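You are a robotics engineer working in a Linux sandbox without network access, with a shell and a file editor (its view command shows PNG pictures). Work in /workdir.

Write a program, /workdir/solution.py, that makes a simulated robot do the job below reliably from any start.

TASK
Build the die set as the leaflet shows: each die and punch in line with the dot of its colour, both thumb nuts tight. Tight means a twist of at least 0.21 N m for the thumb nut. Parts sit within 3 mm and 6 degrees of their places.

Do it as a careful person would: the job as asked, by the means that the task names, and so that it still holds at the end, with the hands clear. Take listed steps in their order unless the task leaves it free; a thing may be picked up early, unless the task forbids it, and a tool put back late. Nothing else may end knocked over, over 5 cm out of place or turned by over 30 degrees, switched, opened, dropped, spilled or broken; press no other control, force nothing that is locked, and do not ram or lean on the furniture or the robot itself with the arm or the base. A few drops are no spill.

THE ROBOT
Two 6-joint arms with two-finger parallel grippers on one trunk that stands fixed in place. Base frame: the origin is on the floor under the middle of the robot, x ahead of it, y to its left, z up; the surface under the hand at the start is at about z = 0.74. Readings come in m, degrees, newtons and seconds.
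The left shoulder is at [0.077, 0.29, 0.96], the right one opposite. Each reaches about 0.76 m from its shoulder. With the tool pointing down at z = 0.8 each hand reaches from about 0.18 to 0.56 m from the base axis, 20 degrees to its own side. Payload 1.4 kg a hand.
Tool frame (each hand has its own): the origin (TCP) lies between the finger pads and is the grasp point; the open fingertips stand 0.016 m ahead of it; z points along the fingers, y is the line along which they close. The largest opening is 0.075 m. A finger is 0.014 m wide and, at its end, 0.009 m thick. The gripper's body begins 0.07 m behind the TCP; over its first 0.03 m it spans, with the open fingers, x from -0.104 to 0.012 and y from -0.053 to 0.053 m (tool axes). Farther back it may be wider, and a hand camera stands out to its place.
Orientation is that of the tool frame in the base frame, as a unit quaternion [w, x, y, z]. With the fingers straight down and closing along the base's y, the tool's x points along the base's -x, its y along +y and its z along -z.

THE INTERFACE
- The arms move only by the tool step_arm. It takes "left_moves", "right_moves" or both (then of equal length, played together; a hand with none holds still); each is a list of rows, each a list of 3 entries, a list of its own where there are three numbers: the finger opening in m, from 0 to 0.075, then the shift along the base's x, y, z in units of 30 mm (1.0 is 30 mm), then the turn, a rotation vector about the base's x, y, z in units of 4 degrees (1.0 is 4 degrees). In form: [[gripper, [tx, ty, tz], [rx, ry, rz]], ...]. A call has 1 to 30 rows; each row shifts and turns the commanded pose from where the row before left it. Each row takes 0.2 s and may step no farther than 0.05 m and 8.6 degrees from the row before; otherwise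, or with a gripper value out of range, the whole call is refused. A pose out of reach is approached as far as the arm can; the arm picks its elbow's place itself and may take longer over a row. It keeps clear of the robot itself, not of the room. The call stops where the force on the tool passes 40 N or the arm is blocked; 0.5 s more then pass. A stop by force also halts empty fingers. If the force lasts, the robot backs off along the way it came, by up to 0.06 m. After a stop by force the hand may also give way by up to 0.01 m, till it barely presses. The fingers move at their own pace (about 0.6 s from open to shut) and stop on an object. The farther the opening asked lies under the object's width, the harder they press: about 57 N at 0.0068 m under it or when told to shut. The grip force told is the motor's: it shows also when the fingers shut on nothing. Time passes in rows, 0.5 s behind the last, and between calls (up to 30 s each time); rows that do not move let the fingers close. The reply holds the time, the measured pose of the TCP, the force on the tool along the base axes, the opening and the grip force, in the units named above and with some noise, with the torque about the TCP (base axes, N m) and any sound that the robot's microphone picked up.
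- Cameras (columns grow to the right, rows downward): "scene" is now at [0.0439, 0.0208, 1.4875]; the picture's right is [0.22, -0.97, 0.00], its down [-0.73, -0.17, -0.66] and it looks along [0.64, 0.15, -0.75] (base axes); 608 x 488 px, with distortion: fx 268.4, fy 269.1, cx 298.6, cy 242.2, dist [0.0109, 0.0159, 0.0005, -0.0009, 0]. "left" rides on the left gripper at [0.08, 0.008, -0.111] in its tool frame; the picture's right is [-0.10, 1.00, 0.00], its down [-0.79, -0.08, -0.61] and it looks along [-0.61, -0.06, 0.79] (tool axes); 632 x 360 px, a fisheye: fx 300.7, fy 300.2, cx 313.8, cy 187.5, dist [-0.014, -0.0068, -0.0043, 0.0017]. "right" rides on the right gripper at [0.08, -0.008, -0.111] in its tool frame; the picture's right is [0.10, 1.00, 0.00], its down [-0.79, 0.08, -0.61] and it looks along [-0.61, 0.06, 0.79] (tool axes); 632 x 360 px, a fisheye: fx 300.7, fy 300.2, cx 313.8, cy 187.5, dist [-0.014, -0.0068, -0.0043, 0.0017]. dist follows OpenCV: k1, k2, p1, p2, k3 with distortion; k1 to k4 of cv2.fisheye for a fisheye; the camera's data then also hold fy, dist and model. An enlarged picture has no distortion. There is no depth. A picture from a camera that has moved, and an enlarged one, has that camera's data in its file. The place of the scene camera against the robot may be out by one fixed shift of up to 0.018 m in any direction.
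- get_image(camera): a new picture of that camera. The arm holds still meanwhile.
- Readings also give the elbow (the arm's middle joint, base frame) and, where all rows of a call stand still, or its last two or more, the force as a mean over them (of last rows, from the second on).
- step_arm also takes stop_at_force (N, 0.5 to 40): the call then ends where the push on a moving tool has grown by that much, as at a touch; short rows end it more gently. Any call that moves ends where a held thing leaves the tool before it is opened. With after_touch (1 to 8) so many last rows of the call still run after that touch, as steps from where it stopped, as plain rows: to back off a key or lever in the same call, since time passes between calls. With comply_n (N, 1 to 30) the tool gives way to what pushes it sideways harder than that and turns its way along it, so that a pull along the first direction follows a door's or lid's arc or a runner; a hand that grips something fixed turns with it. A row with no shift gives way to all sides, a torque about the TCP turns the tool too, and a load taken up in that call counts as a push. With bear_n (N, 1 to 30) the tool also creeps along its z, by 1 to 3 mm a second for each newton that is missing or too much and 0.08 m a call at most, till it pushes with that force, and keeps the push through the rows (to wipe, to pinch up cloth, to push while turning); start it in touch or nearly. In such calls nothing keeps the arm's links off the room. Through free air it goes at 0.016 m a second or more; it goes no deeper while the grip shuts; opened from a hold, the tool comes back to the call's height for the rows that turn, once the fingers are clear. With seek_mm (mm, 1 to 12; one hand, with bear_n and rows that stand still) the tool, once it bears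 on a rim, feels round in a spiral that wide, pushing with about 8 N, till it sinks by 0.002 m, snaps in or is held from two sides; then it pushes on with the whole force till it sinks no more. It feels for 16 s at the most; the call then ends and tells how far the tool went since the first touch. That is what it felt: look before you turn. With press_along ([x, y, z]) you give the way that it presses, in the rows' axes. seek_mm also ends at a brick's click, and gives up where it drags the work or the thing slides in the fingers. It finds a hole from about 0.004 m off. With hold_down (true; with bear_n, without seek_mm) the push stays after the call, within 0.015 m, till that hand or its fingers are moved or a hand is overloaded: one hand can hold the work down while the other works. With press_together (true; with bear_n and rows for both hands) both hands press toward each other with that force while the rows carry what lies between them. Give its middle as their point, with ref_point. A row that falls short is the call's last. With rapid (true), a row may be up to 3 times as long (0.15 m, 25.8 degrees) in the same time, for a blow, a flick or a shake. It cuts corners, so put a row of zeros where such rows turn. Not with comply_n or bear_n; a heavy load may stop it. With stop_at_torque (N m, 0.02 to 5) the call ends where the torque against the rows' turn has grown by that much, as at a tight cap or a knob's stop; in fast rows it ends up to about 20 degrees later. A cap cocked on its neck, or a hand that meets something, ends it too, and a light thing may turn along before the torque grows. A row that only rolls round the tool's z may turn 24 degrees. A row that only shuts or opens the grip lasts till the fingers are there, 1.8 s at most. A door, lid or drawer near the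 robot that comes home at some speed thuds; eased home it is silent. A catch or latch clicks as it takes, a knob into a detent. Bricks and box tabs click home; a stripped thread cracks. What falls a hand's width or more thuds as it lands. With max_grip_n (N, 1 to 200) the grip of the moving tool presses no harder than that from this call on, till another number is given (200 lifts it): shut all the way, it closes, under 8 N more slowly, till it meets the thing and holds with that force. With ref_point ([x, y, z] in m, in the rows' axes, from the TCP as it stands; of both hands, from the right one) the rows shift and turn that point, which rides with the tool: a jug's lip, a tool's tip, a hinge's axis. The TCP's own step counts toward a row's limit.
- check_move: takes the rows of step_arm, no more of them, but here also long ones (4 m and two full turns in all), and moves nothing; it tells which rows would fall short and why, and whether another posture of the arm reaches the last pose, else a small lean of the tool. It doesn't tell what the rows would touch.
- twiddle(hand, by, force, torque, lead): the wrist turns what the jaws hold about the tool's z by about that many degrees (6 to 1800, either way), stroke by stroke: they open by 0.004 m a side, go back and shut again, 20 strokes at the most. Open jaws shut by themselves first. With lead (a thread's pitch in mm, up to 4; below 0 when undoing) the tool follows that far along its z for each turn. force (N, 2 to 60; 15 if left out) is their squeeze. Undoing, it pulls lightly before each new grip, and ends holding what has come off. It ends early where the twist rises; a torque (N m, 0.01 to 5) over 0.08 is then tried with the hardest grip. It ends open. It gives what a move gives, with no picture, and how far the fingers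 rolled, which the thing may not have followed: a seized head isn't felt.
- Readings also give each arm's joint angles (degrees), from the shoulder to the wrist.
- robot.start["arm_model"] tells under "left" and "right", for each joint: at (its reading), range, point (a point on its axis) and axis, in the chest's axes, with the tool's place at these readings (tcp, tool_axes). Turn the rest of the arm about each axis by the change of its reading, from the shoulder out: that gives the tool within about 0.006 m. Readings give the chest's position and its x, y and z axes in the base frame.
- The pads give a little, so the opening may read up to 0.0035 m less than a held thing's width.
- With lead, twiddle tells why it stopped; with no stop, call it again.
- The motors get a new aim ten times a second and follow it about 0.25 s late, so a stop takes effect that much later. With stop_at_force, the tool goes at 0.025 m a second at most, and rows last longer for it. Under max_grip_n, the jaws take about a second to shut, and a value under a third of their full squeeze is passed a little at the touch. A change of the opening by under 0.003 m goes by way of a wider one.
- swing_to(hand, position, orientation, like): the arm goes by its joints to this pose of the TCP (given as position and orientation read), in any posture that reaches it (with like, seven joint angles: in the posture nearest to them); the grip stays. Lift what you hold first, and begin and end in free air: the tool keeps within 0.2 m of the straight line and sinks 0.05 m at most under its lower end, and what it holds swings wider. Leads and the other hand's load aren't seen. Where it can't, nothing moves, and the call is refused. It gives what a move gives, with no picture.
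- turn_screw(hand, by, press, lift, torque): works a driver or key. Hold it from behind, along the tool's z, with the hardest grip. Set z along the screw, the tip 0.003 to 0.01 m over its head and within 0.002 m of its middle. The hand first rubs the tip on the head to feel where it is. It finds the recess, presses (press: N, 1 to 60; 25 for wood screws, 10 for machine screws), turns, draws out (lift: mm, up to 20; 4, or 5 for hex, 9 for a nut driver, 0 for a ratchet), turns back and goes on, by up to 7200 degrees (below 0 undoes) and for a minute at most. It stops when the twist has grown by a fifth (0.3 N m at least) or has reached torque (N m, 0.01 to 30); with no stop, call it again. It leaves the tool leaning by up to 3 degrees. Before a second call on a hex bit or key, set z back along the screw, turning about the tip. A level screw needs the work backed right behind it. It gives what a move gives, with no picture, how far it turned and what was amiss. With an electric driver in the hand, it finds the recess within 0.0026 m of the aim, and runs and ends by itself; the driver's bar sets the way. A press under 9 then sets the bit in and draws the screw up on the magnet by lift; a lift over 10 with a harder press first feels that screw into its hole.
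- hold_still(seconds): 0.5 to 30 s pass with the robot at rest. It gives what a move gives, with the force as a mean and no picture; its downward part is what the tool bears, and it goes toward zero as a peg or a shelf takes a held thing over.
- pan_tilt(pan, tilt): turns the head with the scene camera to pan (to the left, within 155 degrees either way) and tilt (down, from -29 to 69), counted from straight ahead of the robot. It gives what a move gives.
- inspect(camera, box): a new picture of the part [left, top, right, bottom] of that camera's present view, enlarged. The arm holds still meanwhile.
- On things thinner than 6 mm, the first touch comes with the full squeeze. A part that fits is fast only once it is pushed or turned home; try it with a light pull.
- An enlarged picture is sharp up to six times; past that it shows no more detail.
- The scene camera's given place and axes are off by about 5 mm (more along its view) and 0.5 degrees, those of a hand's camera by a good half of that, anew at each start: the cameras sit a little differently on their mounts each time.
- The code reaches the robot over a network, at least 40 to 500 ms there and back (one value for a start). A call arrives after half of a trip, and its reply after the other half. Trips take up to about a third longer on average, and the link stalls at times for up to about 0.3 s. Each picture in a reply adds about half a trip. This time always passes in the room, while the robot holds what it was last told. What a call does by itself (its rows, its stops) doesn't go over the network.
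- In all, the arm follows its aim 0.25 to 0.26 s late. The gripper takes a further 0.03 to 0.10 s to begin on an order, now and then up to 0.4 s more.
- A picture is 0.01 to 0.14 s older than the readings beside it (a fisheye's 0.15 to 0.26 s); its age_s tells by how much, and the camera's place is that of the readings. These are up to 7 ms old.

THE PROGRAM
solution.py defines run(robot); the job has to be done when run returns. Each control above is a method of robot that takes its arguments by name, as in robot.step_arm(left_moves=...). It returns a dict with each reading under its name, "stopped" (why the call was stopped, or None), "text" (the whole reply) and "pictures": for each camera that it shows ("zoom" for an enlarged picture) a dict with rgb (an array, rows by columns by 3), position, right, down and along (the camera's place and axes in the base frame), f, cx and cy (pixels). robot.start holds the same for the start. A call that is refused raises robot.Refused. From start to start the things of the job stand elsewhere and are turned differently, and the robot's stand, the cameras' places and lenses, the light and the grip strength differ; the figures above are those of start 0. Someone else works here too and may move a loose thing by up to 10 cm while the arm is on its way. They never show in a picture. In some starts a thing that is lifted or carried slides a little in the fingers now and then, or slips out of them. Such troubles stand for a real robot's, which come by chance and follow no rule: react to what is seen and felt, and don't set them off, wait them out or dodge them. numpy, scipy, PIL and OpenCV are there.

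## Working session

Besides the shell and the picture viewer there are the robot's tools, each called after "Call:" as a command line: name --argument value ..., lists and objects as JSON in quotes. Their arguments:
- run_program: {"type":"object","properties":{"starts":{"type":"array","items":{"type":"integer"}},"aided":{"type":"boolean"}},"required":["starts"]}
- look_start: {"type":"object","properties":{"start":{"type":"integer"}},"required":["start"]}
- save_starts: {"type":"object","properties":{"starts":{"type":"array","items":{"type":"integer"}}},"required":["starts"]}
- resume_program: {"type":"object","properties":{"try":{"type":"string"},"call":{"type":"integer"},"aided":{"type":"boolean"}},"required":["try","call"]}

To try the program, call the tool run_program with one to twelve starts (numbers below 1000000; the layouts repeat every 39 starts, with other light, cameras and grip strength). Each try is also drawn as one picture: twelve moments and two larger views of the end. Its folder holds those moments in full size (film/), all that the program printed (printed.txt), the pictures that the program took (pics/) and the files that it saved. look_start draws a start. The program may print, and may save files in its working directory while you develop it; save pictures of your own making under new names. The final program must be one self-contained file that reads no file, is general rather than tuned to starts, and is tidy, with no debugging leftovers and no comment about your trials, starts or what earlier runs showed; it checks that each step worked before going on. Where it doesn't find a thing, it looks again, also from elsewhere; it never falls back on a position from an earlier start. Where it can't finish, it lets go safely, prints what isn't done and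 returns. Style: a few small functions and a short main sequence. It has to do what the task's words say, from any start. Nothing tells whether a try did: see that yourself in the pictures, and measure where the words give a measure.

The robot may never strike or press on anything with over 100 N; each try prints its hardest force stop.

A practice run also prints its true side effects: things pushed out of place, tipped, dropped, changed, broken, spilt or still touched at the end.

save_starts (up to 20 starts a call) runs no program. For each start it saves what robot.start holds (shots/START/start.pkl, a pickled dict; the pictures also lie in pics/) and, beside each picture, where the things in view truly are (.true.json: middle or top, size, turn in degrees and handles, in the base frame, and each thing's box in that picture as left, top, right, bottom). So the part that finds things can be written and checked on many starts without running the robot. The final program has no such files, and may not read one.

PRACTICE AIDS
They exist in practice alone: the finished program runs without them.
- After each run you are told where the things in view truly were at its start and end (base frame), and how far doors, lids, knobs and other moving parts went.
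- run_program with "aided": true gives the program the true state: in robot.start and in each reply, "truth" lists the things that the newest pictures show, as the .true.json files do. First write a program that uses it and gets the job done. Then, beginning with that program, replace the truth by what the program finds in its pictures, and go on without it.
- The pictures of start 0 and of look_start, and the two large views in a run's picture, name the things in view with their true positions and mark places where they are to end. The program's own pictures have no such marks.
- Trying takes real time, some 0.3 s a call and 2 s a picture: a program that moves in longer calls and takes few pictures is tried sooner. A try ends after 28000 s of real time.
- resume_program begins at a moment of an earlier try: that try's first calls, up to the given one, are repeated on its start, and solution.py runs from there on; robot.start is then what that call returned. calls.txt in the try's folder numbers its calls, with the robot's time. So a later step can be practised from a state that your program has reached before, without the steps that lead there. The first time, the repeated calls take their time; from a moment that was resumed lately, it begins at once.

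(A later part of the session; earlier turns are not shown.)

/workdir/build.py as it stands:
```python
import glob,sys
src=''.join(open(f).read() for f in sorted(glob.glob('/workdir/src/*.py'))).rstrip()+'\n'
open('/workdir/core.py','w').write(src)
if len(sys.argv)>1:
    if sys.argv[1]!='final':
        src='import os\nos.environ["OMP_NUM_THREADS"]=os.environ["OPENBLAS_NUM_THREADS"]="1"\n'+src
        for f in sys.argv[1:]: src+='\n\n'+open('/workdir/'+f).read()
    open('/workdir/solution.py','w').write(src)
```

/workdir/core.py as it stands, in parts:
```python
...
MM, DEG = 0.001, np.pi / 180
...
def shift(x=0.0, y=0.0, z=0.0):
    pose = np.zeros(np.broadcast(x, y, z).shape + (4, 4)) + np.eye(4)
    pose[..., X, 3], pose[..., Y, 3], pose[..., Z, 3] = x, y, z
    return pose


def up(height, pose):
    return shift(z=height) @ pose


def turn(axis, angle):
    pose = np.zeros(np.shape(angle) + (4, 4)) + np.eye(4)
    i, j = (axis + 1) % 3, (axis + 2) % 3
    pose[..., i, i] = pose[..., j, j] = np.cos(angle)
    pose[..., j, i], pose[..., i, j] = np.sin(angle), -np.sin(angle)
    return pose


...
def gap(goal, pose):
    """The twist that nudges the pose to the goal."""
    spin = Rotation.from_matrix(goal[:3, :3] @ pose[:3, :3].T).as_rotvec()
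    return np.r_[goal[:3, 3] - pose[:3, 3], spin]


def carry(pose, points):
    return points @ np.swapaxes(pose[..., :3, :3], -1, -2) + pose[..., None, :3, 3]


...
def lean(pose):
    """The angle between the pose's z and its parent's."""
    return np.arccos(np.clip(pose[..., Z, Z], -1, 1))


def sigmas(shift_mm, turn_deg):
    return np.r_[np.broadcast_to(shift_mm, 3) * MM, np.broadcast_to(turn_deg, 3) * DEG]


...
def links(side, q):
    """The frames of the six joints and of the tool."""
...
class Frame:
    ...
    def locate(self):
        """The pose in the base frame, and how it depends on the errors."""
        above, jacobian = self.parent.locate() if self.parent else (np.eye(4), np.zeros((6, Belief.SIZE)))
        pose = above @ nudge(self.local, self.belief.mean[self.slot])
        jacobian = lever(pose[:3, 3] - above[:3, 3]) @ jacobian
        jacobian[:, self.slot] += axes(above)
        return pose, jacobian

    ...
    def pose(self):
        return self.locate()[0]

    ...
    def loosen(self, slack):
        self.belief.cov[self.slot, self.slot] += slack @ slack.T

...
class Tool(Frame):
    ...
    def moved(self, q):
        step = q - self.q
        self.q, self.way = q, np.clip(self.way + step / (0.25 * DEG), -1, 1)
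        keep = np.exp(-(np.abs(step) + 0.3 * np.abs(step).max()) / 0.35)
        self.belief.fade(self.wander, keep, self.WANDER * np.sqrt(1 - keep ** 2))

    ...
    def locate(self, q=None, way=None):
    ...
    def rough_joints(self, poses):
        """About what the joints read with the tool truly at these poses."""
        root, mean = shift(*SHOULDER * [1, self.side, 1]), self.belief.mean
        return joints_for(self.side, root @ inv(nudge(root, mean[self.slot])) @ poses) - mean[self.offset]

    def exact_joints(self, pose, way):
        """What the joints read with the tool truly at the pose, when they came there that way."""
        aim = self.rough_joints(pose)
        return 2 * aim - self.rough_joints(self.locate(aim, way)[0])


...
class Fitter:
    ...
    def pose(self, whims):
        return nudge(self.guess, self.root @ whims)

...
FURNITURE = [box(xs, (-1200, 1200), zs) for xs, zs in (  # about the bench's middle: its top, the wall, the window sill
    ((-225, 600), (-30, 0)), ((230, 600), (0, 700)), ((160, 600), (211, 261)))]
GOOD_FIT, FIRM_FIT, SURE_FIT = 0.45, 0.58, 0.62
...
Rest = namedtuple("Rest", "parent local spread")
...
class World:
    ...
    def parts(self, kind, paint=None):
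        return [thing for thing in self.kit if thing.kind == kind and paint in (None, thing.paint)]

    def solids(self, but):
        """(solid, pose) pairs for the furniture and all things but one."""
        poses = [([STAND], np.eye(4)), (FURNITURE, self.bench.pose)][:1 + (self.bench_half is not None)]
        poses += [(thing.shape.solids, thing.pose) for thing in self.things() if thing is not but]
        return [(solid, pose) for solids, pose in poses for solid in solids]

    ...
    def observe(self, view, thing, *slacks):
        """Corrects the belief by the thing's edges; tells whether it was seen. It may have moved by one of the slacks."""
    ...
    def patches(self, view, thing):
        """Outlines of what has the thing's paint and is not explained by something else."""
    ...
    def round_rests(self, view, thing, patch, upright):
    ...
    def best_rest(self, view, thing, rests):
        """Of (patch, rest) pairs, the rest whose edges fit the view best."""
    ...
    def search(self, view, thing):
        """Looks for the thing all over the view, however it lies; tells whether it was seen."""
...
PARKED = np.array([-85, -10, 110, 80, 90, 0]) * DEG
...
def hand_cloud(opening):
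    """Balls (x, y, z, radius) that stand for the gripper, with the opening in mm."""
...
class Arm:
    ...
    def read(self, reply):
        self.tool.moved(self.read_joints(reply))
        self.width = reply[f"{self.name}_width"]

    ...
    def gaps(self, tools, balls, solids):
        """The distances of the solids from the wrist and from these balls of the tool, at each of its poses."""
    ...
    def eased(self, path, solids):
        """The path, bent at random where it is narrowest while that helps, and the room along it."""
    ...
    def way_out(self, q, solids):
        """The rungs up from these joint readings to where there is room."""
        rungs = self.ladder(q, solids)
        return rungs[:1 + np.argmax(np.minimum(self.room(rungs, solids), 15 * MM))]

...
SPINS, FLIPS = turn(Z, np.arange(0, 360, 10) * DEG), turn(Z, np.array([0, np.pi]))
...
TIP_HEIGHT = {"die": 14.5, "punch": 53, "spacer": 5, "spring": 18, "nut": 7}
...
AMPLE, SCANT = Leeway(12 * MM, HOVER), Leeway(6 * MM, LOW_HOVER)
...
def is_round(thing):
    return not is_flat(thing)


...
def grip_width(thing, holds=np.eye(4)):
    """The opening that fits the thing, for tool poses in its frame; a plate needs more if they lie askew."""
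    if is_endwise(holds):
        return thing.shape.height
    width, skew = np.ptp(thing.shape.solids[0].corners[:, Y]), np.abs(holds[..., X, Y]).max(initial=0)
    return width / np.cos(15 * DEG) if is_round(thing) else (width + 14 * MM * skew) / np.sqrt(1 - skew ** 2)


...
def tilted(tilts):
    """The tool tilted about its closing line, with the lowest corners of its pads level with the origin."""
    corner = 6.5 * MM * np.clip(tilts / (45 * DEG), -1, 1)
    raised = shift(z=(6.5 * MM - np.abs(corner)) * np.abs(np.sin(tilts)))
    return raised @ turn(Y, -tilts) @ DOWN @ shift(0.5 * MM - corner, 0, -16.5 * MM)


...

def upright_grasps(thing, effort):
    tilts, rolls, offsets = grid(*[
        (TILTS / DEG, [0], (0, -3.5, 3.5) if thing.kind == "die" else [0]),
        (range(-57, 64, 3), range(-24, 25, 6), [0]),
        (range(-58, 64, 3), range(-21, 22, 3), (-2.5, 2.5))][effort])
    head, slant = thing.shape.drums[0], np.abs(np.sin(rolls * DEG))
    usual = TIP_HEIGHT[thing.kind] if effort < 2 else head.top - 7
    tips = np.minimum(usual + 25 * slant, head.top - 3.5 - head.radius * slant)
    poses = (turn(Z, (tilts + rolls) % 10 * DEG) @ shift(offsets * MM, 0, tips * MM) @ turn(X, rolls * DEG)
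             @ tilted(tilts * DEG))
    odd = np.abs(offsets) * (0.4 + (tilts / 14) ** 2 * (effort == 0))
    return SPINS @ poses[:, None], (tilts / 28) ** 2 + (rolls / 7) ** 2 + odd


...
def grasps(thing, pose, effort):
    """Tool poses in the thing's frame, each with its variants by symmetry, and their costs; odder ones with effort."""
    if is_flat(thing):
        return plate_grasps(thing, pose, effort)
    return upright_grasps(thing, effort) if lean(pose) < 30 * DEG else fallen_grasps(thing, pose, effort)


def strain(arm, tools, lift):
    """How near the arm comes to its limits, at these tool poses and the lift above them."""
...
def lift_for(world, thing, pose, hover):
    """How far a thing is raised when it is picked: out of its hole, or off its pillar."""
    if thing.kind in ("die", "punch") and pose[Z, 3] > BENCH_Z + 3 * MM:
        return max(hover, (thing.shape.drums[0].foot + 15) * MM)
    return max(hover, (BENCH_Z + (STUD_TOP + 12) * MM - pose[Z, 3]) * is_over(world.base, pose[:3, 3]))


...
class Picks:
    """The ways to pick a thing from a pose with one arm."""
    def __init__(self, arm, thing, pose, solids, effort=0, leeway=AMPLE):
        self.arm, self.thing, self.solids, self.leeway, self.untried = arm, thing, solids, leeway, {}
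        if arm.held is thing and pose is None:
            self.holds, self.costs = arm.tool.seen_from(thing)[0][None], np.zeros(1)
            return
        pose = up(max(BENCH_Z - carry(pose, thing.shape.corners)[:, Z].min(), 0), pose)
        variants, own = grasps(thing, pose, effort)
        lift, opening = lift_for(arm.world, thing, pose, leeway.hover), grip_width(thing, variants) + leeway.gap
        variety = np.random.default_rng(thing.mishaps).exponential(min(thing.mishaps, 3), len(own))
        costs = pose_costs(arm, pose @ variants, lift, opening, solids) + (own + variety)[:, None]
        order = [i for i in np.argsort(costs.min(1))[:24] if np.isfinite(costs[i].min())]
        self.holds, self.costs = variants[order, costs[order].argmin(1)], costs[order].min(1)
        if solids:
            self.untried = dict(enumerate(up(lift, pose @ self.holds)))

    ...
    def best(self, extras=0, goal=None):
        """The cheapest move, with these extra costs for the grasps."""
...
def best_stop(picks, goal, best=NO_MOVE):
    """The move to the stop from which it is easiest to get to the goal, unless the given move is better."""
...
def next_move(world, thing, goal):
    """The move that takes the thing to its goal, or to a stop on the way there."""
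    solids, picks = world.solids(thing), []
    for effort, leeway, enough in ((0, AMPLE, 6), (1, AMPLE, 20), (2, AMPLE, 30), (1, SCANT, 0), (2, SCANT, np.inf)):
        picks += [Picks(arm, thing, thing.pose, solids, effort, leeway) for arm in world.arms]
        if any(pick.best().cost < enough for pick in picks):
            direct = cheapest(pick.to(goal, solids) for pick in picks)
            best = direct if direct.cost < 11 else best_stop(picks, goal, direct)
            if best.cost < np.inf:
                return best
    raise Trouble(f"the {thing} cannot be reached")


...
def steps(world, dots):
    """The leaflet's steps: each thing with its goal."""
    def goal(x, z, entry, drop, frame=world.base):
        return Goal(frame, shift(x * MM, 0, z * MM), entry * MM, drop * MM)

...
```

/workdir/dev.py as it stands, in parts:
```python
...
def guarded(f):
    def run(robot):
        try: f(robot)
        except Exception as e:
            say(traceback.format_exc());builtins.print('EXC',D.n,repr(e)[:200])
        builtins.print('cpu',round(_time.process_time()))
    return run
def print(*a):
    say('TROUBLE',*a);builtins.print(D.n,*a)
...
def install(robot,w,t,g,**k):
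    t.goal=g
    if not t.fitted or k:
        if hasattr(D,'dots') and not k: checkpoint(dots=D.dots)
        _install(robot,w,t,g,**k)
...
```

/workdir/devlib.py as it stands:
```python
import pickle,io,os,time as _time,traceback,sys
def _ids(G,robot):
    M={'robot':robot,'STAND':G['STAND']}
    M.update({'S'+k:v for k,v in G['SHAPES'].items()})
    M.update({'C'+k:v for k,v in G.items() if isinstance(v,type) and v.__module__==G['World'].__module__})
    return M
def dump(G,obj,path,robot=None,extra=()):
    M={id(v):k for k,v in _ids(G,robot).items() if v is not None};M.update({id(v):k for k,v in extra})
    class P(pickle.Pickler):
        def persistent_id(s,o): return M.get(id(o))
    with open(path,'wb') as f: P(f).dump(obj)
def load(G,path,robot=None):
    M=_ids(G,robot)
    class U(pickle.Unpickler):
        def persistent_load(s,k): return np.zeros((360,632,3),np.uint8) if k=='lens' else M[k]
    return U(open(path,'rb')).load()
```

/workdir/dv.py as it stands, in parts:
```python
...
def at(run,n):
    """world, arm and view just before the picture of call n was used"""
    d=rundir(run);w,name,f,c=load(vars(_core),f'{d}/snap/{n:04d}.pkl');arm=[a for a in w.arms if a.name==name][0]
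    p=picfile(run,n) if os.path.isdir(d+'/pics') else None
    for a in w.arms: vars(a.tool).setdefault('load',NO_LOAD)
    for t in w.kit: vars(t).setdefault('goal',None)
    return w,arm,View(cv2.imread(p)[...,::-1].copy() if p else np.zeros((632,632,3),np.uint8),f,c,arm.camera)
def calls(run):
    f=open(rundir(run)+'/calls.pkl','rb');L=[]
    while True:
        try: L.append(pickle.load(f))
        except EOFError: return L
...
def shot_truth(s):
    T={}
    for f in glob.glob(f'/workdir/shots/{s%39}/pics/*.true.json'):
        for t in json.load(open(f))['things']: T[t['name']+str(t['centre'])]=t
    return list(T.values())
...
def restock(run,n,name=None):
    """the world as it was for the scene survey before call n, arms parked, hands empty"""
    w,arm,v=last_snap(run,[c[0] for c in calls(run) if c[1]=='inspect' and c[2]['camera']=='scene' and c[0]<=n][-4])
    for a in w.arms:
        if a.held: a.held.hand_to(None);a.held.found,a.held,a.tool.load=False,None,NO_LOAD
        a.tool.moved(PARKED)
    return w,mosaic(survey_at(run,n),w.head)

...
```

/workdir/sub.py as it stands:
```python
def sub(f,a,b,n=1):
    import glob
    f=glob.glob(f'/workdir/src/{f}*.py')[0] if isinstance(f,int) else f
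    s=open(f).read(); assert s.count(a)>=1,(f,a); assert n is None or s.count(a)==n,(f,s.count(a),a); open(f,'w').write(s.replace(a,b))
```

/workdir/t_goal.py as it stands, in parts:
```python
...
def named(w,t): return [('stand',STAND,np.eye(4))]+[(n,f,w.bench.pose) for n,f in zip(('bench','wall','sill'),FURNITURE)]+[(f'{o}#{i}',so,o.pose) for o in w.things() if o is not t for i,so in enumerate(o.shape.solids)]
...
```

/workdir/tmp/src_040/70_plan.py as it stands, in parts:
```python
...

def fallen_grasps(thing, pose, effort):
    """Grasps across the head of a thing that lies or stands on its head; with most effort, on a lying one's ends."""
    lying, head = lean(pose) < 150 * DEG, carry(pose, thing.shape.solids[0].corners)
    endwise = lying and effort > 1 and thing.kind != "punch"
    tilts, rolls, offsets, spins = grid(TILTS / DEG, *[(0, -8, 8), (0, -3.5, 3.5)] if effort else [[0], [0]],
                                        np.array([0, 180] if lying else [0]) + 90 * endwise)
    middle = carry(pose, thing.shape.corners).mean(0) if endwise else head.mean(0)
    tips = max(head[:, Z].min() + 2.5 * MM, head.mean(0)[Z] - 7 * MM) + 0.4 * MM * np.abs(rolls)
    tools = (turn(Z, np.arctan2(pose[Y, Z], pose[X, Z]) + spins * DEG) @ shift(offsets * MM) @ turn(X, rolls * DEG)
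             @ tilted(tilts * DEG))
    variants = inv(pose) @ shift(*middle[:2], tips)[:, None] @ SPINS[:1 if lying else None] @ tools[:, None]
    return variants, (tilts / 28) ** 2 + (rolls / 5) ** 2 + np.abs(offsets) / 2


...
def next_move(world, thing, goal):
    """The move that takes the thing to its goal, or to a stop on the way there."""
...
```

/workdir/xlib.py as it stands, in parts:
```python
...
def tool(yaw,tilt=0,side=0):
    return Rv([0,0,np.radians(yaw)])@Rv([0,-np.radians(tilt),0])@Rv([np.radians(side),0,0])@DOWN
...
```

```bash
cd /workdir; cat > t1.py <<'E'
from sub import sub
sub(70,'''    upright, lying, overturned = ([78], [90], [102]) if thing.kind == "punch" else ([0], [0, 12, 90], [102])
''','''    slants = [78, 45] if isinstance(thing.parent, Tool) else [78]
    upright, lying, overturned = (slants, [90], [102]) if thing.kind == "punch" else ([0], [0, 12, 90], [102])
''')
sub(70,'''        if first.cost == np.inf or not goal:
            return first
''','''        first = first._replace(cost=first.cost + 40 * (topple(stop.pose) > 0.5))
        if first.cost == np.inf or not goal:
            return first
''')
sub(70,'''def rest_attitudes(thing):''','''def topple(pose):
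    """How much a thing topples when it is let go in this attitude, from 0 to 1."""
    return abs(np.sin(2 * lean(pose)))


def rest_attitudes(thing):''')
sub(80,'''    topple = abs(np.sin(2 * lean(goal.pose)))
    thing.loosen(np.diag(sigmas(1.5 + 6 * topple, 2 + 20 * topple)))
''','''    thing.loosen(np.diag(sigmas(1.5, 2) + sigmas(6, 20) * topple(goal.pose)))
''')
E
python t1.py; python build.py; cat > t1.py <<'E'
from dv import *
w,arm,v=at('040_start33',529);t=arm.held
C={c[0]:c for c in calls('040_start33')}
arm.read(C[532][3]);t.mishaps=1
S=w.solids(t);P=Picks(arm,t,None,S)
m=best_stop([P],t.goal);print(m.cost,m.goal.pose[:3,3],lean(m.goal.pose)/DEG)
for n in (541,549,'s'):
    if n=='s': w,v=restock('040_start33',540)
    else: w,arm,v=at('040_start33',n)
    t=w.parts('punch','yellow')[0];t.found=False
    P=w.patches(v,t);print(n,[cv2.contourArea(p) for p in P])
    R=[]
    for p in P:
        for r in w.round_rests(v,t,p,False):
            f,_=w.best_rest(v,t,[(p,r)]);R.append((round(f.score,2),(carry(r.local,np.array([[0,0,.056]]))[0]/MM).round().tolist(),round(np.degrees(np.arctan2(r.local[1,2],r.local[0,2])))))
    print(sorted(R)[::-1][:5])
E
time timeout 200 python t1.py
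```

```text
46.8316457630146 [0.299 0.631 0.741] 45.0
541 [124.5, 11.5, 9.0, 4.0]
[(np.float64(0.54), [390.0, 163.0, 772.0], 0), (np.float64(0.48), [356.0, 185.0, 838.0], -90), (np.float64(0.19), [356.0, 185.0, 838.0], -60), (np.float64(0.1), [402.0, 155.0, 748.0], 180), (np.float64(0.09), [402.0, 155.0, 748.0], -150)]
549 [123.5, 4.5, 12.0, 2.0]
[(np.float64(0.48), [356.0, 185.0, 838.0], -90), (np.float64(0.41), [391.0, 163.0, 772.0], 0), (np.float64(0.12), [356.0, 185.0, 838.0], -60), (np.float64(0.11), [403.0, 155.0, 748.0], 150), (np.float64(0.07), [403.0, 155.0, 748.0], 180)]
s [35.0, 42.0, 14.0, 19.0, 29.5, 14.0, 2.0, 31.0, 4.0, 2.0, 6.0]
[(0.0, [469.0, 476.0, 748.0], 180), (0.0, [469.0, 476.0, 748.0], 150), (0.0, [469.0, 476.0, 748.0], 120), (0.0, [469.0, 476.0, 748.0], 90), (0.0, [469.0, 476.0, 748.0], 60)]
real	0m24.661s
user	0m29.110s
sys	0m0.526s
```

```bash
cd /workdir; cat > t1.py <<'E'
from sub import sub
sub(50,'''                yield Rest(None, pose, sigmas([3, 3, 0], 0) if upright else sigmas([3, 3, 1], [3, 3, 10]))
''','''                rough = 2.5 if floor else 1
                yield Rest(None, pose, sigmas([3, 3, 0], 0) if upright
                           else sigmas([3, 3, rough ** 2], [3 * rough, 3 * rough, 10]))
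''')
E
python t1.py; python build.py; cat > t1.py <<'E'
from dv import *
for n in (541,549):
    w,arm,v=at('040_start33',n)
    t=w.parts('punch','yellow')[0];t.found=False
    P=w.patches(v,t);print(n,[cv2.contourArea(p) for p in P])
    R=[]
    for p in P[:1]:
        for r in w.round_rests(v,t,p,False):
            f,_=w.best_rest(v,t,[(p,r)]);R.append((round(f.score,2),(carry(r.local,np.array([[0,0,.056]]))[0]/MM).round().tolist(),round(np.degrees(np.arctan2(r.local[1,2],r.local[0,2])))))
    print(sorted(R)[::-1][:5])
    print(w.search(v,t),t.pose[:3,3],carry(t.pose,np.array([[0,0,.03]])))
E
time timeout 200 python t1.py; cat t_plan.py | head -40; cat fk.sh
```

```text
541 [124.5, 11.5, 9.0, 4.0]
[(np.float64(0.54), [356.0, 185.0, 838.0], -90), (np.float64(0.4), [356.0, 185.0, 838.0], -60), (np.float64(0.21), [390.0, 163.0, 772.0], 0), (np.float64(0.1), [402.0, 155.0, 748.0], 180), (np.float64(0.09), [402.0, 155.0, 748.0], -150)]
True [0.349 0.239 0.826] [[0.353 0.209 0.831]]
549 [123.5, 4.5, 12.0, 2.0]
[(np.float64(0.47), [356.0, 185.0, 838.0], -90), (np.float64(0.38), [356.0, 185.0, 838.0], -60), (np.float64(0.28), [391.0, 163.0, 772.0], 0), (np.float64(0.11), [403.0, 155.0, 748.0], 150), (np.float64(0.07), [403.0, 155.0, 748.0], 180)]
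True [0.347 0.24  0.829] [[0.352 0.21  0.833]]
from dv import *
class R:
    def __init__(s,st): s.start=st
def goals(w):
    st=dict(zip(COLOURS,STATIONS));G=[]
    def g(t,x,z,e,d): G.append((t,Goal(w.base,shift(x*MM,0,z*MM),e*MM,d*MM)))
    for c in COLOURS: g(w.parts('die',c)[0],st[c],12,12,7)
    for t,x in zip(w.parts('spacer'),PILLARS): g(t,x,24,104,45)
    g(w.parts('stripper plate')[0],0,40,88,30)
    for t,x in zip(w.parts('spring'),PILLARS): g(t,x,48,80,20)
    g(w.parts('punch plate')[0],0,80,48,6)
    for c in COLOURS: g(w.parts('punch',c)[0],st[c],39,51,4)
    g(w.parts('top plate')[0],0,100,28,3)
    for t,x in zip(w.parts('nut'),PILLARS): g(t,x,128,1,0)
    return G
for run in sys.argv[1:]:
    w=true_world(run);out=[];t0=time.time()
    for t,g in goals(w):
        s=t.paint[:3]+t.kind[:3]+':'
        for k in range(3):
            try: m=next_move(w,t,g)
            except Trouble as e: s+='FAIL';break
            G=m.grasp;c,h=release_costs(m.arm,t,G[None],m.goal,w.solids(t))
            s+=f"{m.arm.name[0]}{np.degrees(np.arcsin(-G[2,0])):.0f}"+(f"/r{np.degrees(np.arcsin(G[2,1])):.0f}/s{G[0,3]*1000:.0f}" if is_flat(t) else f"/r{np.degrees(np.arcsin(G[2,1])):.0f}"*bool(abs(G[2,1])>.01))+f"c{m.cost:.0f}"+(f"h{h[0,c[0].argmin()]*1000:.0f}" if h[0,c[0].argmin()] else '')+' '
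            t.put(m.goal.frame,m.goal.pose,np.zeros(6))
            if m.goal is g: break
        t.put(g.frame,g.pose,np.zeros(6));out+=[s.strip()]*bool(k>0 or 'FAIL' in s or m.cost>9)
    print(run,f'{time.time()-t0:.0f}s',' | '.join(out),flush=True)
cd /workdir; python build.py; for s in ${@:-$(ls -d runs/008_start* | sed 's/.*start//' | sort -n)}; do echo $s; done | xargs -P2 -I{} sh -c 'python fake.py {} 2>&1 | tail -${T:-12} | uniq | cut -c1-150; grep -h leeway tmp/fake{}/dev.log | awk "{printf \"%s:%s/%s \",\$1,\$4,\$6} END{print \"\"}"'
real	0m11.176s
user	0m15.521s
sys	0m0.233s
```

```bash
cd /workdir; cat t_goal.py; sed -n 1,12p src/70_plan.py; ls tmp/w*.pkl | tr '\n' ' '; cat > t1.py <<'E'
from dv import *
for s in list(range(28))+[32,33]:
    T=shot_truth(s);b=[t for t in T if 'base' in t['name']]
    far=[(t['name'],t['centre'][:2]) for t in T if t['centre'][0]>.6 and 'leaflet' not in t['name'] and t['centre'][2]<.82]
    if far: print(s,far)
E
timeout 100 python t1.py
```

```text
from dv import *
def named(w,t): return [('stand',STAND,np.eye(4))]+[(n,f,w.bench.pose) for n,f in zip(('bench','wall','sill'),FURNITURE)]+[(f'{o}#{i}',so,o.pose) for o in w.things() if o is not t for i,so in enumerate(o.shape.solids)]
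def why_goal(w,t,goal,effort=0,top=8):
    names=[n for n in named(w,t) if n[0] in('stand','sill') or norm(n[2][:2,3]-placed(goal)[:2,3])<.3]
    for arm in w.arms:
        V,own=grasps(t,t.pose,effort);H=V[:,0];H=H[np.abs(H[:,Z,Y])<np.sin(10*DEG)]
        T=placed(goal)@symmetries(t,5)@H[:,None];st=strain(arm,T,goal.entry+15*MM);ok=np.argwhere(np.isfinite(st))
        print(arm.name,len(ok),'of',st.size)
        if not len(ok): continue
        ok=ok[np.random.default_rng(0).permutation(len(ok))[:1500]]
        Ts=T[ok[:,0],ok[:,1]];B=hand_cloud(round((grip_width(t)+RELEASE_GAP)/MM))
        G=np.array([arm.gaps(up(goal.drop,Ts),B,[(so,p)]).min(1) for n,so,p in names]);best=np.argsort(-G.min(0))[:top]
        for b in best:
            g=H[ok[b,0]];print('    tilt',round(np.degrees(np.arcsin(-g[2,0]))),'roll',round(np.degrees(np.arcsin(g[2,1]))),'off',g[0,3].round(4),'spin',ok[b,1]*5,'q',(arm.tool.rough_joints(Ts[b])/DEG).round(),'strain',st[tuple(ok[b])].round(1),[(names[k][0],round(G[k,b]*1000,1)) for k in np.argsort(G[:,b])[:3]])
def upto(w,n,dots=dict(zip(COLOURS,STATIONS))):
    for i,(t,g) in enumerate(steps(w,dots)):
        t.goal=g
        if i==n: return t,g
        t.put(g.frame,g.pose,sigmas(.3,.3));t.fitted=True
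if __name__=='__main__':
    w=true_world(int(sys.argv[1]));t,g=upto(w,int(sys.argv[2]));print(t);why_goal(w,t,g)

# ---------------------------------------------------------------- choosing grasps

DOWN = turn(Y, np.pi)
SPINS, FLIPS = turn(Z, np.arange(0, 360, 10) * DEG), turn(Z, np.array([0, np.pi]))
TILTS = np.array([-45, -30, -20, -10, 0, 10, 20, 28, 35, 42, 48, 54]) * DEG
TIP_HEIGHT = {"die": 14.5, "punch": 53, "spacer": 5, "spring": 18, "nut": 7}
HOVER, LOW_HOVER, RELEASE_GAP, MARGIN = 30 * MM, 14 * MM, 7 * MM, 1.2 * MM
PINCH = np.array([0, 0, 12]) * MM
SWINGS = shift(*PINCH) @ turn(Y, np.array([-2.5, 2.5]) * DEG) @ shift(*-PINCH)  # how far a hold may differ from the plan

# A place for a part, in a frame: it meets its hole or pin `entry` above the pose, and may be let go `drop` above it.
tmp/w0.pkl tmp/w1.pkl tmp/w10.pkl tmp/w11.pkl tmp/w12.pkl tmp/w13.pkl tmp/w14.pkl tmp/w15.pkl tmp/w16.pkl tmp/w17.pkl tmp/w18.pkl tmp/w19.pkl tmp/w2.pkl tmp/w20.pkl tmp/w21.pkl tmp/w22.pkl tmp/w23.pkl tmp/w24.pkl tmp/w25.pkl tmp/w26.pkl tmp/w27.pkl tmp/w3.pkl tmp/w4.pkl tmp/w5.pkl tmp/w6.pkl tmp/w7.pkl tmp/w8.pkl tmp/w9.pkl 0 [('blue die', [0.647, -0.099]), ('bronze spacer', [0.721, -0.112]), ('bronze spacer', [0.646, -0.244])]
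2 [('green die', [0.616, -0.209])]
5 [('green die', [0.661, -0.078]), ('purple spring', [0.608, -0.212])]
7 [('bronze spacer', [0.601, -0.013])]
9 [('purple spring', [0.634, -0.305])]
11 [('purple spring', [0.683, -0.165])]
12 [('green die', [0.699, -0.084]), ('blue die', [0.721, -0.17]), ('purple spring', [0.652, -0.265])]
16 [('silver punch plate', [0.638, 0.576]), ('purple spring', [0.627, -0.16])]
17 [('thumb nut', [0.662, -0.199])]
22 [('silver punch plate', [0.614, 0.579])]
25 [('purple spring', [0.624, -0.172])]
32 [('blue die', [0.657, -0.164]), ('bronze spacer', [0.691, -0.04])]
33 [('bronze spacer', [0.629, -0.198])]
```

```bash
cd /workdir; cat > t1.py <<'E'
from sub import sub
sub(50,'((160, 600), (211, 261))','((157, 600), (211, 261))')
sub(70,'''def upright_grasps(thing, effort):
''','''def upright_holds(thing, spins, tilts, rolls, offsets, tips):
    """Tool poses in a standing thing's frame, by degrees and mm; the tips stay well under the top of its head."""
    head = thing.shape.drums[0]
    tips = np.minimum(tips, head.top - 3.5 - head.radius * np.abs(np.sin(rolls * DEG)) - np.abs(offsets * tilts) / 45)
    return turn(Z, spins * DEG) @ shift(offsets * MM, 0, tips * MM) @ turn(X, rolls * DEG) @ tilted(tilts * DEG)


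def upright_grasps(thing, effort):
''')
sub(70,'''    head, slant = thing.shape.drums[0], np.abs(np.sin(rolls * DEG))
    usual = TIP_HEIGHT[thing.kind] if effort < 2 else head.top - 7
    tips = np.minimum(usual + 25 * slant, head.top - 3.5 - head.radius * slant)
    poses = (turn(Z, (tilts + rolls) % 10 * DEG) @ shift(offsets * MM, 0, tips * MM) @ turn(X, rolls * DEG)
             @ tilted(tilts * DEG))
    odd = np.abs(offsets) * (0.4 + (tilts / 14) ** 2 * (effort == 0))
    return SPINS @ poses[:, None], (tilts / 28) ** 2 + (rolls / 7) ** 2 + odd
''','''    usual = TIP_HEIGHT[thing.kind] if effort < 2 else thing.shape.drums[0].top - 7
    poses = upright_holds(thing, (tilts + rolls) % 10, tilts, rolls, offsets, usual + 25 * np.abs(np.sin(rolls * DEG)))
    odd = np.abs(offsets) * (0.4 + (tilts / 14) ** 2 * (effort == 0))
    return SPINS @ poses[:, None], (tilts / 28) ** 2 + (rolls / 7) ** 2 + odd


def roomiest_grasps(arm, thing, solids, leeway):
    """For a standing thing in a tight corner: grasps that are varied, round by round, towards the most room."""
    top, pose, rng = thing.shape.drums[0].top, thing.pose, np.random.default_rng(thing.mishaps)
    lift, balls = lift_for(arm.world, thing, pose, leeway.hover), hand_cloud(round((grip_width(thing) + leeway.gap) / MM))
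    least, most = np.array([(-180, -58, -12, -2.5, top - 11), (180, 63, 12, 2.5, top - 3.5)])
    kept = rng.uniform(least, most, (800, 5))
    for spread in (3, 1.5, 1, 0.6, 0.4, 0.25):
        ways = np.clip(kept + rng.normal(size=(max(8, 400 // len(kept)), *kept.shape)) * spread * [4, 2, 3, 1, 1],
                       least, most).reshape(-1, 5)
        ways = np.vstack([kept, ways])
        tools = pose @ upright_holds(thing, *ways.T)
        room = np.where(np.isfinite(strain(arm, tools, lift)), 1.0, -1.0)
        for height in (0, lift) if (room > 0).any() else ():
            rest = room > -1
            room[rest] = np.minimum(room[rest], arm.gaps(up(height, tools[rest]), balls, solids).min(1))
        kept = ways[np.argsort(-room)[:20]]
    return upright_holds(thing, *kept.T)[:, None], (kept[:, 1] / 28) ** 2 + (kept[:, 2] / 7) ** 2
''')
sub(70,'''        variants, own = grasps(thing, pose, effort)
''','''        variants, own = grasps(thing, pose, effort) if effort < 3 else roomiest_grasps(arm, thing, solids, leeway)
''')
sub(70,'''    for effort, leeway, enough in ((0, AMPLE, 6), (1, AMPLE, 20), (2, AMPLE, 30), (1, SCANT, 0), (2, SCANT, np.inf)):
        picks += [Picks(arm, thing, thing.pose, solids, effort, leeway) for arm in world.arms]
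''','''    stands = is_round(thing) and lean(thing.pose) < 30 * DEG
    for efforts, leeway, enough in (([0], AMPLE, 6), ([1], AMPLE, 20), ([2], AMPLE, 24), ([1, 2] + [3] * int(stands), SCANT, np.inf)):
        picks += [Picks(arm, thing, thing.pose, solids, effort, leeway) for effort in efforts for arm in world.arms]
''')
E
python t1.py; python build.py; cat > t1.py <<'E'
from dv import *
from t_goal import named
def show(w,t):
    S=w.solids(t);arm=w.arms[1];t0=time.time()
    for e,l in ((1,AMPLE),(2,AMPLE),(1,SCANT),(2,SCANT),(3,SCANT)):
        P=Picks(arm,t,t.pose,S,e,l);n=len(P.costs);c0=P.costs.min(initial=99);m=P.best()
        s=f'{e} {l.gap} n{n} c{c0:.1f} -> {m.cost:.1f} {time.time()-t0:.0f}s'
        if n:
            g=m.grasp if m.arm else P.holds[0];B=hand_cloud(round((grip_width(t)+l.gap)/MM));T=up(np.array([0,l.hover]),t.pose@g)
            s+=f' tilt {np.degrees(np.arcsin(-g[2,0])):.0f} roll {np.degrees(np.arcsin(g[2,1])):.0f} {g[:3,3]/MM} '+str(sorted((round(float(arm.gaps(T,B,[(so,p)]).min()/MM),1),nm) for nm,so,p in named(w,t))[:4])
        print(s)
if __name__=='__main__':
  for n in (182,207):
    w,arm,v=at('040_start32',n);t=[t for t in w.parts('spacer') if t.pose[0,3]>.6][0];w.observe(v,t)
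    for a in w.arms: a.tool.moved(PARKED)
    show(w,t)
E
time timeout 300 python t1.py
```

```text
1 0.012 n0 c99.0 -> inf 0s
2 0.012 n0 c99.0 -> inf 1s
1 0.006 n0 c99.0 -> inf 1s
2 0.006 n0 c99.0 -> inf 1s
3 0.006 n20 c7.7 -> 18.7 62s tilt 56 roll 2 [-8.722 -6.037 25.937] [(3.8, 'bench leaflet#0'), (3.9, 'sill'), (4.3, 'bench'), (6.8, 'silver holder#0')]
1 0.012 n0 c99.0 -> inf 0s
2 0.012 n0 c99.0 -> inf 1s
1 0.006 n0 c99.0 -> inf 1s
2 0.006 n0 c99.0 -> inf 1s
3 0.006 n20 c8.1 -> 16.1 36s tilt 55 roll 2 [-8.464 -5.831 25.829] [(3.2, 'bench'), (3.4, 'sill'), (3.8, 'bench leaflet#0'), (7.3, 'silver holder#0')]
real	1m40.335s
user	1m49.375s
sys	0m0.684s
```

```bash
cd /workdir; cat > t3.py <<'E'
from sub import sub
s=open('src/70_plan.py').read()
a=s.index('def roomiest_grasps');b=s.index('def fallen_grasps')
s=s[:a]+'''def roomiest_grasps(arm, thing, solids, leeway):
    """For a standing thing in a tight corner: grasps that are varied, round by round, towards the most room."""
    def holds(ways):
        return upright_holds(thing, *ways.T[:4], ways[:, 4] - np.abs(ways[:, 1] * ways[:, 3]) / 45)

    top, rng = thing.shape.drums[0].top, np.random.default_rng(thing.mishaps)
    lift = lift_for(arm.world, thing, thing.pose, leeway.hover)
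    balls = hand_cloud(round((grip_width(thing) + leeway.gap) / MM))
    least, most = np.array([(-180, -58, -12, -2.5, top - 11), (180, 63, 12, 2.5, top - 3.5)])
    ways = rng.uniform(least, most, (5000, 5))
    for spread in (3, 1.5, 1, 0.6, 0.3, 0):
        tools = thing.pose @ holds(ways)
        room = np.where(np.isfinite(strain(arm, tools, lift)), 1.0, -1.0)
        for height, cloud in ((0, np.vstack([balls[::12], balls[-12:]])), (0, balls), (lift, balls)):
            rest = room >= np.sort(room)[-200 if cloud is balls else -1500]
            room[rest] = np.minimum(room[rest], arm.gaps(up(height, tools[rest]), cloud, solids).min(1))
            room[~rest] = -1
        kept = ways[np.argsort(-room)[:16]]
        varied = kept + spread * rng.normal(size=(100, *kept.shape)) * [4, 2, 3, 1, 1]
        ways = np.vstack([kept, *np.clip(varied, least, most)])
    return holds(kept)[:, None], (kept[:, 1] / 28) ** 2 + (kept[:, 2] / 7) ** 2


'''+s[b:]
s=s.replace(' - np.abs(offsets * tilts) / 45)',')')
s=s.replace('''            rest = room >= np.sort(room)[-200 if cloud is balls else -1500]
''','''            rest = np.argsort(-room)[:120 if cloud is balls else 1500]
''').replace('''            room[rest] = np.minimum(room[rest], arm.gaps(up(height, tools[rest]), cloud, solids).min(1))
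            room[~rest] = -1
''','''            ways, tools = ways[rest], tools[rest]
            room = np.minimum(room[rest], arm.gaps(up(height, tools), cloud, solids).min(1))
''').replace("size=(100, *kept","size=(25, *kept")
open('src/70_plan.py','w').write(s)
E
python t3.py; python build.py; cat > t3.py <<'E'
from t1 import *
import cProfile,pstats
w,arm,v=at('040_start32',207);t=[t for t in w.parts('spacer') if t.pose[0,3]>.6][0];w.observe(v,t)
for a in w.arms: a.tool.moved(PARKED)
t0=time.time();roomiest_grasps(w.arms[1],t,w.solids(t),SCANT);print(time.time()-t0);t0=time.time();roomiest_grasps(w.arms[0],t,w.solids(t),SCANT);print(time.time()-t0)
for k in range(3):
    t.mishaps=k;t0=time.time()
    P=Picks(w.arms[1],t,t.pose,w.solids(t),3,SCANT);print(P.costs[:5],time.time()-t0,P.best().cost,20-len(P.untried),time.time()-t0)
t.mishaps=0;t0=time.time();m=next_move(w,t,t.goal);print(m.cost,m.goal.frame,m.goal.pose[:3,3],time.time()-t0)
E
time timeout 400 python t3.py
```

```text
2.926246166229248
2.557034492492676
[inf inf inf inf inf] 2.82598614692688 inf 20 21.649499654769897
[inf inf inf inf inf] 2.7883870601654053 17.092345926736307 20 30.9378662109375
[18.807    inf    inf    inf    inf] 2.922060489654541 18.806533273511263 20 37.361048221588135Traceback (most recent call last):
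  File "/workdir/t3.py", line 9, in <module>
    t.mishaps=0;t0=time.time();m=next_move(w,t,t.goal);print(m.cost,m.goal.frame,m.goal.pose[:3,3],time.time()-t0)
                                 ~~~~~~~~~^^^^^^^^^^^^
  File "/workdir/core.py", line 1668, in next_move
    raise Trouble(f"the {thing} cannot be reached")
core.Trouble: the bronze spacer cannot be reached

real	2m6.028s
user	2m25.175s
sys	0m0.305s
```

```bash
cd /workdir; cat > t3.py <<'E'
from t1 import *
w,arm,v=at('040_start32',207);t=[t for t in w.parts('spacer') if t.pose[0,3]>.6][0];w.observe(v,t)
for a in w.arms: a.tool.moved(PARKED)
S=w.solids(t);P=Picks(w.arms[1],t,t.pose,S,3,SCANT);print(P.costs)
for k in (0,5):
    pr=copy(w.arms[1]);pr.opening=grip_width(t)+SCANT.gap
    q=pr.tool.rough_joints(P.untried[k]);R=pr.way_out(q,S)
    print(gap(pr.tool.locate(q,np.zeros(6))[0],P.untried[k])/[MM,MM,MM,DEG,DEG,DEG])
    print((links(-1,R)[-1][:,:3,3]/MM).round().tolist())
    for nm,so,p in named(w,t):
        r=pr.room(R,[(so,p)])/MM
        if r.min()<8: print(nm,r.round(1))
    print(pr.eased(R,S)[1]/MM)
E
time timeout 400 python t3.py
```

```text
[ 8.063  8.115  8.267  8.35   8.538  8.718  8.913  9.     9.     9.624  9.661  9.743 10.686 11.16  11.607 13.42 ]
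[-3.635 -1.379 -1.244 -0.296  0.782 -0.   ]
[[677.0, -37.0, 800.0], [677.0, -37.0, 808.0], [677.0, -37.0, 816.0], [677.0, -37.0, 824.0], [677.0, -37.0, 832.0], [677.0, -37.0, 840.0], [669.0, -40.0, 848.0], [662.0, -43.0, 848.0], [654.0, -46.0, 856.0], [647.0, -49.0, 856.0], [640.0, -52.0, 864.0], [632.0, -55.0, 864.0], [625.0, -58.0, 872.0], [617.0, -61.0, 880.0], [610.0, -63.0, 888.0]]
sill [ 6.7  6.5  6.2  6.   5.8  0.  -1.6  2.4  2.8  3.   3.   5.   6.2 13.5 20.8]
silver holder#0 [ 2.9  3.1  3.3  3.5  3.7  3.9  7.3  7.3 15.6 15.8 24.  24.3 25.  25.  25. ]
blue punch#0 [18.3 18.5 18.8 19.1 19.3 19.6 11.8  3.8  5.5  5.8 14.  14.3 22.5 25.  25. ]
blue punch#1 [21.6 21.9 22.2 22.4 22.7 23.  15.2  7.7 15.5 15.8 24.  24.3 25.  25.  25. ]
bench leaflet#0 [ 5.5  5.3  5.2  5.1  4.9  4.8  7.6 10.4 13.2 16.1 18.8 21.7 24.4 25.  25. ]
[ 2.924  5.261  4.554  4.068  3.561  1.831  4.821  6.109  6.003  5.942 11.612  9.843  9.788 14.753 20.768]
[-3.636 -1.403 -1.243 -0.301  0.781 -0.   ]
[[677.0, -37.0, 800.0], [677.0, -37.0, 808.0], [677.0, -37.0, 816.0], [677.0, -37.0, 824.0], [677.0, -37.0, 832.0], [677.0, -37.0, 840.0], [669.0, -40.0, 848.0], [662.0, -43.0, 856.0], [654.0, -46.0, 856.0], [647.0, -49.0, 856.0], [639.0, -52.0, 864.0], [632.0, -55.0, 872.0], [625.0, -58.0, 880.0], [617.0, -61.0, 888.0], [610.0, -64.0, 896.0]]
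sill [ 7.9  7.6  7.4  7.2  6.9  0.5 -0.1 -1.8  3.8  4.8  3.8  1.1  6.  13.3 20.5]
silver holder#0 [-1.9 -1.7 -1.5 -1.3 -1.1 -0.7  6.8 15.1 15.3 15.6 23.8 25.  25.  25.  25. ]
green punch#0 [11.7 11.8 11.9 12.  12.  12.1  8.7  6.   6.6  7.7 14.4 22.6 25.  25.  25. ]
blue punch#0 [16.6 16.9 17.2 17.4 17.7 18.  10.2  5.6  5.3  5.5 13.8 22.  25.  25.  25. ]
bench leaflet#0 [ 6.5  6.4  6.3  6.1  6.   5.9  8.7 11.5 14.4 17.3 20.1 22.8 25.  25.  25. ]
[-1.897 -1.699 -0.387  0.026 -0.211  1.021  1.32   2.15   7.956  7.865 11.552 10.793  7.736 13.965 20.54 ]
real	0m7.520s
user	0m9.180s
sys	0m0.222s
```

```bash
cd /workdir; cat > t3.py <<'E'
from sub import sub
sub(70,'probe.tool.rough_joints(self.untried.pop(number))','probe.tool.exact_joints(self.untried.pop(number), np.zeros(6))')
E
python t3.py; python build.py; cat > t3.py <<'E'
from t1 import *
n=int(sys.argv[1])
w,arm,v=at('040_start32',n);t=[t for t in w.parts('spacer') if t.pose[0,3]>.6][0];w.observe(v,t)
for a in w.arms: a.tool.moved(PARKED)
for k in range(3):
    t.mishaps=k;t0=time.time()
    P=Picks(w.arms[1],t,t.pose,w.solids(t),3,SCANT);print(P.costs[:3],P.best().cost,16-len(P.untried),time.time()-t0)
t.mishaps=0;t0=time.time();m=next_move(w,t,t.goal);print(m.cost,m.goal.frame,m.goal.pose[:3,3],time.time()-t0)
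E
time (timeout 400 python t3.py 207 & timeout 400 python t3.py 182; wait)
```

```text
[10.145 14.044    inf] 10.145079133475981 16 27.274635314941406
[14.738 18.068 21.145] 11.776429145088095 15 31.82715106010437
[12.65  10.199 20.781] 10.198812875378648 13 23.69363570213318
30.41068823492332 None [0.37  0.168 0.74 ] 34.83106756210327
[14.063 12.038 12.979] 12.03803740544557 16 28.052053928375244
[13.58  20.035 12.429] 11.094280561703863 15 28.736456155776978
[10.813 10.645    inf] 10.645013555012916 12 22.537662506103516
18.654665985978433 None [0.37  0.139 0.74 ] 57.04803943634033
real	2m18.374s
user	4m16.986s
sys	0m1.309s
```

```bash
cd /workdir; cat x7.py; cat resume.txt; cat > x9.py <<'E'
def assemble(robot,world,dots):
    for thing,goal in list(steps(world,dots))[:5]: install(robot,world,thing,goal)
run=guarded(job)
E
echo "040_start32 178" > resume.txt; python build.py dev.py x9.py; grep -n "^ *17[6-9] \|^17[6-9]" runs/040_start32/calls.txt | cut -c1-150
```

```text
@guarded
def run(robot):
    job(robot)
176:176 411.3 s step_arm
177:177 412.9 s step_arm
178:178 413.2 s inspect
179:179 447.0 s step_armcat: resume.txt: No such file or directory
```

Call:
resume_program --try "040_start32" --call 178

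```text
start 32: the program ran to its end; ended at 590 s after 70 calls; force stops 0; side effects: none; picture: runs/043_start32/film.png
truly, at the start (base frame, m): die set base middle [0.403, 0.3, 0.804], turned 97.0 degrees; green die middle [0.379, 0.069, 0.752], turned -168.0 degrees; green punch middle [0.514, -0.094, 0.777], turned -103.0 degrees; red die middle [0.48, -0.045, 0.798], turned -103.0 degrees; red punch middle [0.496, -0.172, 0.777], turned -103.0 degrees; yellow die middle [0.453, -0.162, 0.798], turned -103.0 degrees; yellow punch middle [0.523, -0.055, 0.777], turned -103.0 degrees; blue die middle [0.657, -0.164, 0.752], turned 27.0 degrees; blue punch middle [0.505, -0.133, 0.777], turned -103.0 degrees; black stripper plate middle [0.442, 0.52, 0.756], turned -91.0 degrees; silver punch plate middle [0.518, 0.518, 0.757], turned -91.0 degrees; orange top plate middle [0.332, 0.57, 0.756], turned -84.0 degrees; bronze spacer middle [0.396, -0.145, 0.748], turned -137.0 degrees; purple spring middle [0.597, -0.063, 0.756], turned -91.0 degrees; bronze spacer middle [0.691, -0.04, 0.748], turned -69.0 degrees; purple spring middle [0.356, -0.072, 0.756], turned 31.0 degrees
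truly, at the end (base frame, m): die set base middle [0.403, 0.3, 0.804], turned 97.0 degrees; green die middle [0.408, 0.263, 0.764], turned -4.0 degrees; green punch middle [0.514, -0.094, 0.777], turned -103.0 degrees; red die middle [0.405, 0.288, 0.764], turned -148.0 degrees; red punch middle [0.496, -0.172, 0.777], turned -103.0 degrees; yellow die middle [0.401, 0.312, 0.764], turned 72.0 degrees; yellow punch middle [0.523, -0.055, 0.777], turned -103.0 degrees; blue die middle [0.398, 0.337, 0.764], turned 32.0 degrees; blue punch middle [0.505, -0.133, 0.777], turned -103.0 degrees; black stripper plate middle [0.442, 0.52, 0.756], turned -91.0 degrees; silver punch plate middle [0.518, 0.518, 0.757], turned -91.0 degrees; orange top plate middle [0.332, 0.57, 0.756], turned -84.0 degrees; bronze spacer middle [0.396, -0.145, 0.748], turned -137.0 degrees; purple spring middle [0.597, -0.063, 0.756], turned -91.0 degrees; bronze spacer middle [0.411, 0.238, 0.772], turned -158.0 degrees; purple spring middle [0.356, -0.072, 0.756], turned 31.0 degrees
210 the bronze spacer is not where it was
undone ['silver punch plate', 'black stripper plate', 'orange top plate', 'green punch', 'red punch', 'yellow punch', 'blue punch', 'purple spring', 'black nut', 'bronze spacer', 'purple spring', 'black nut'] [False, False]
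cpu 107
```

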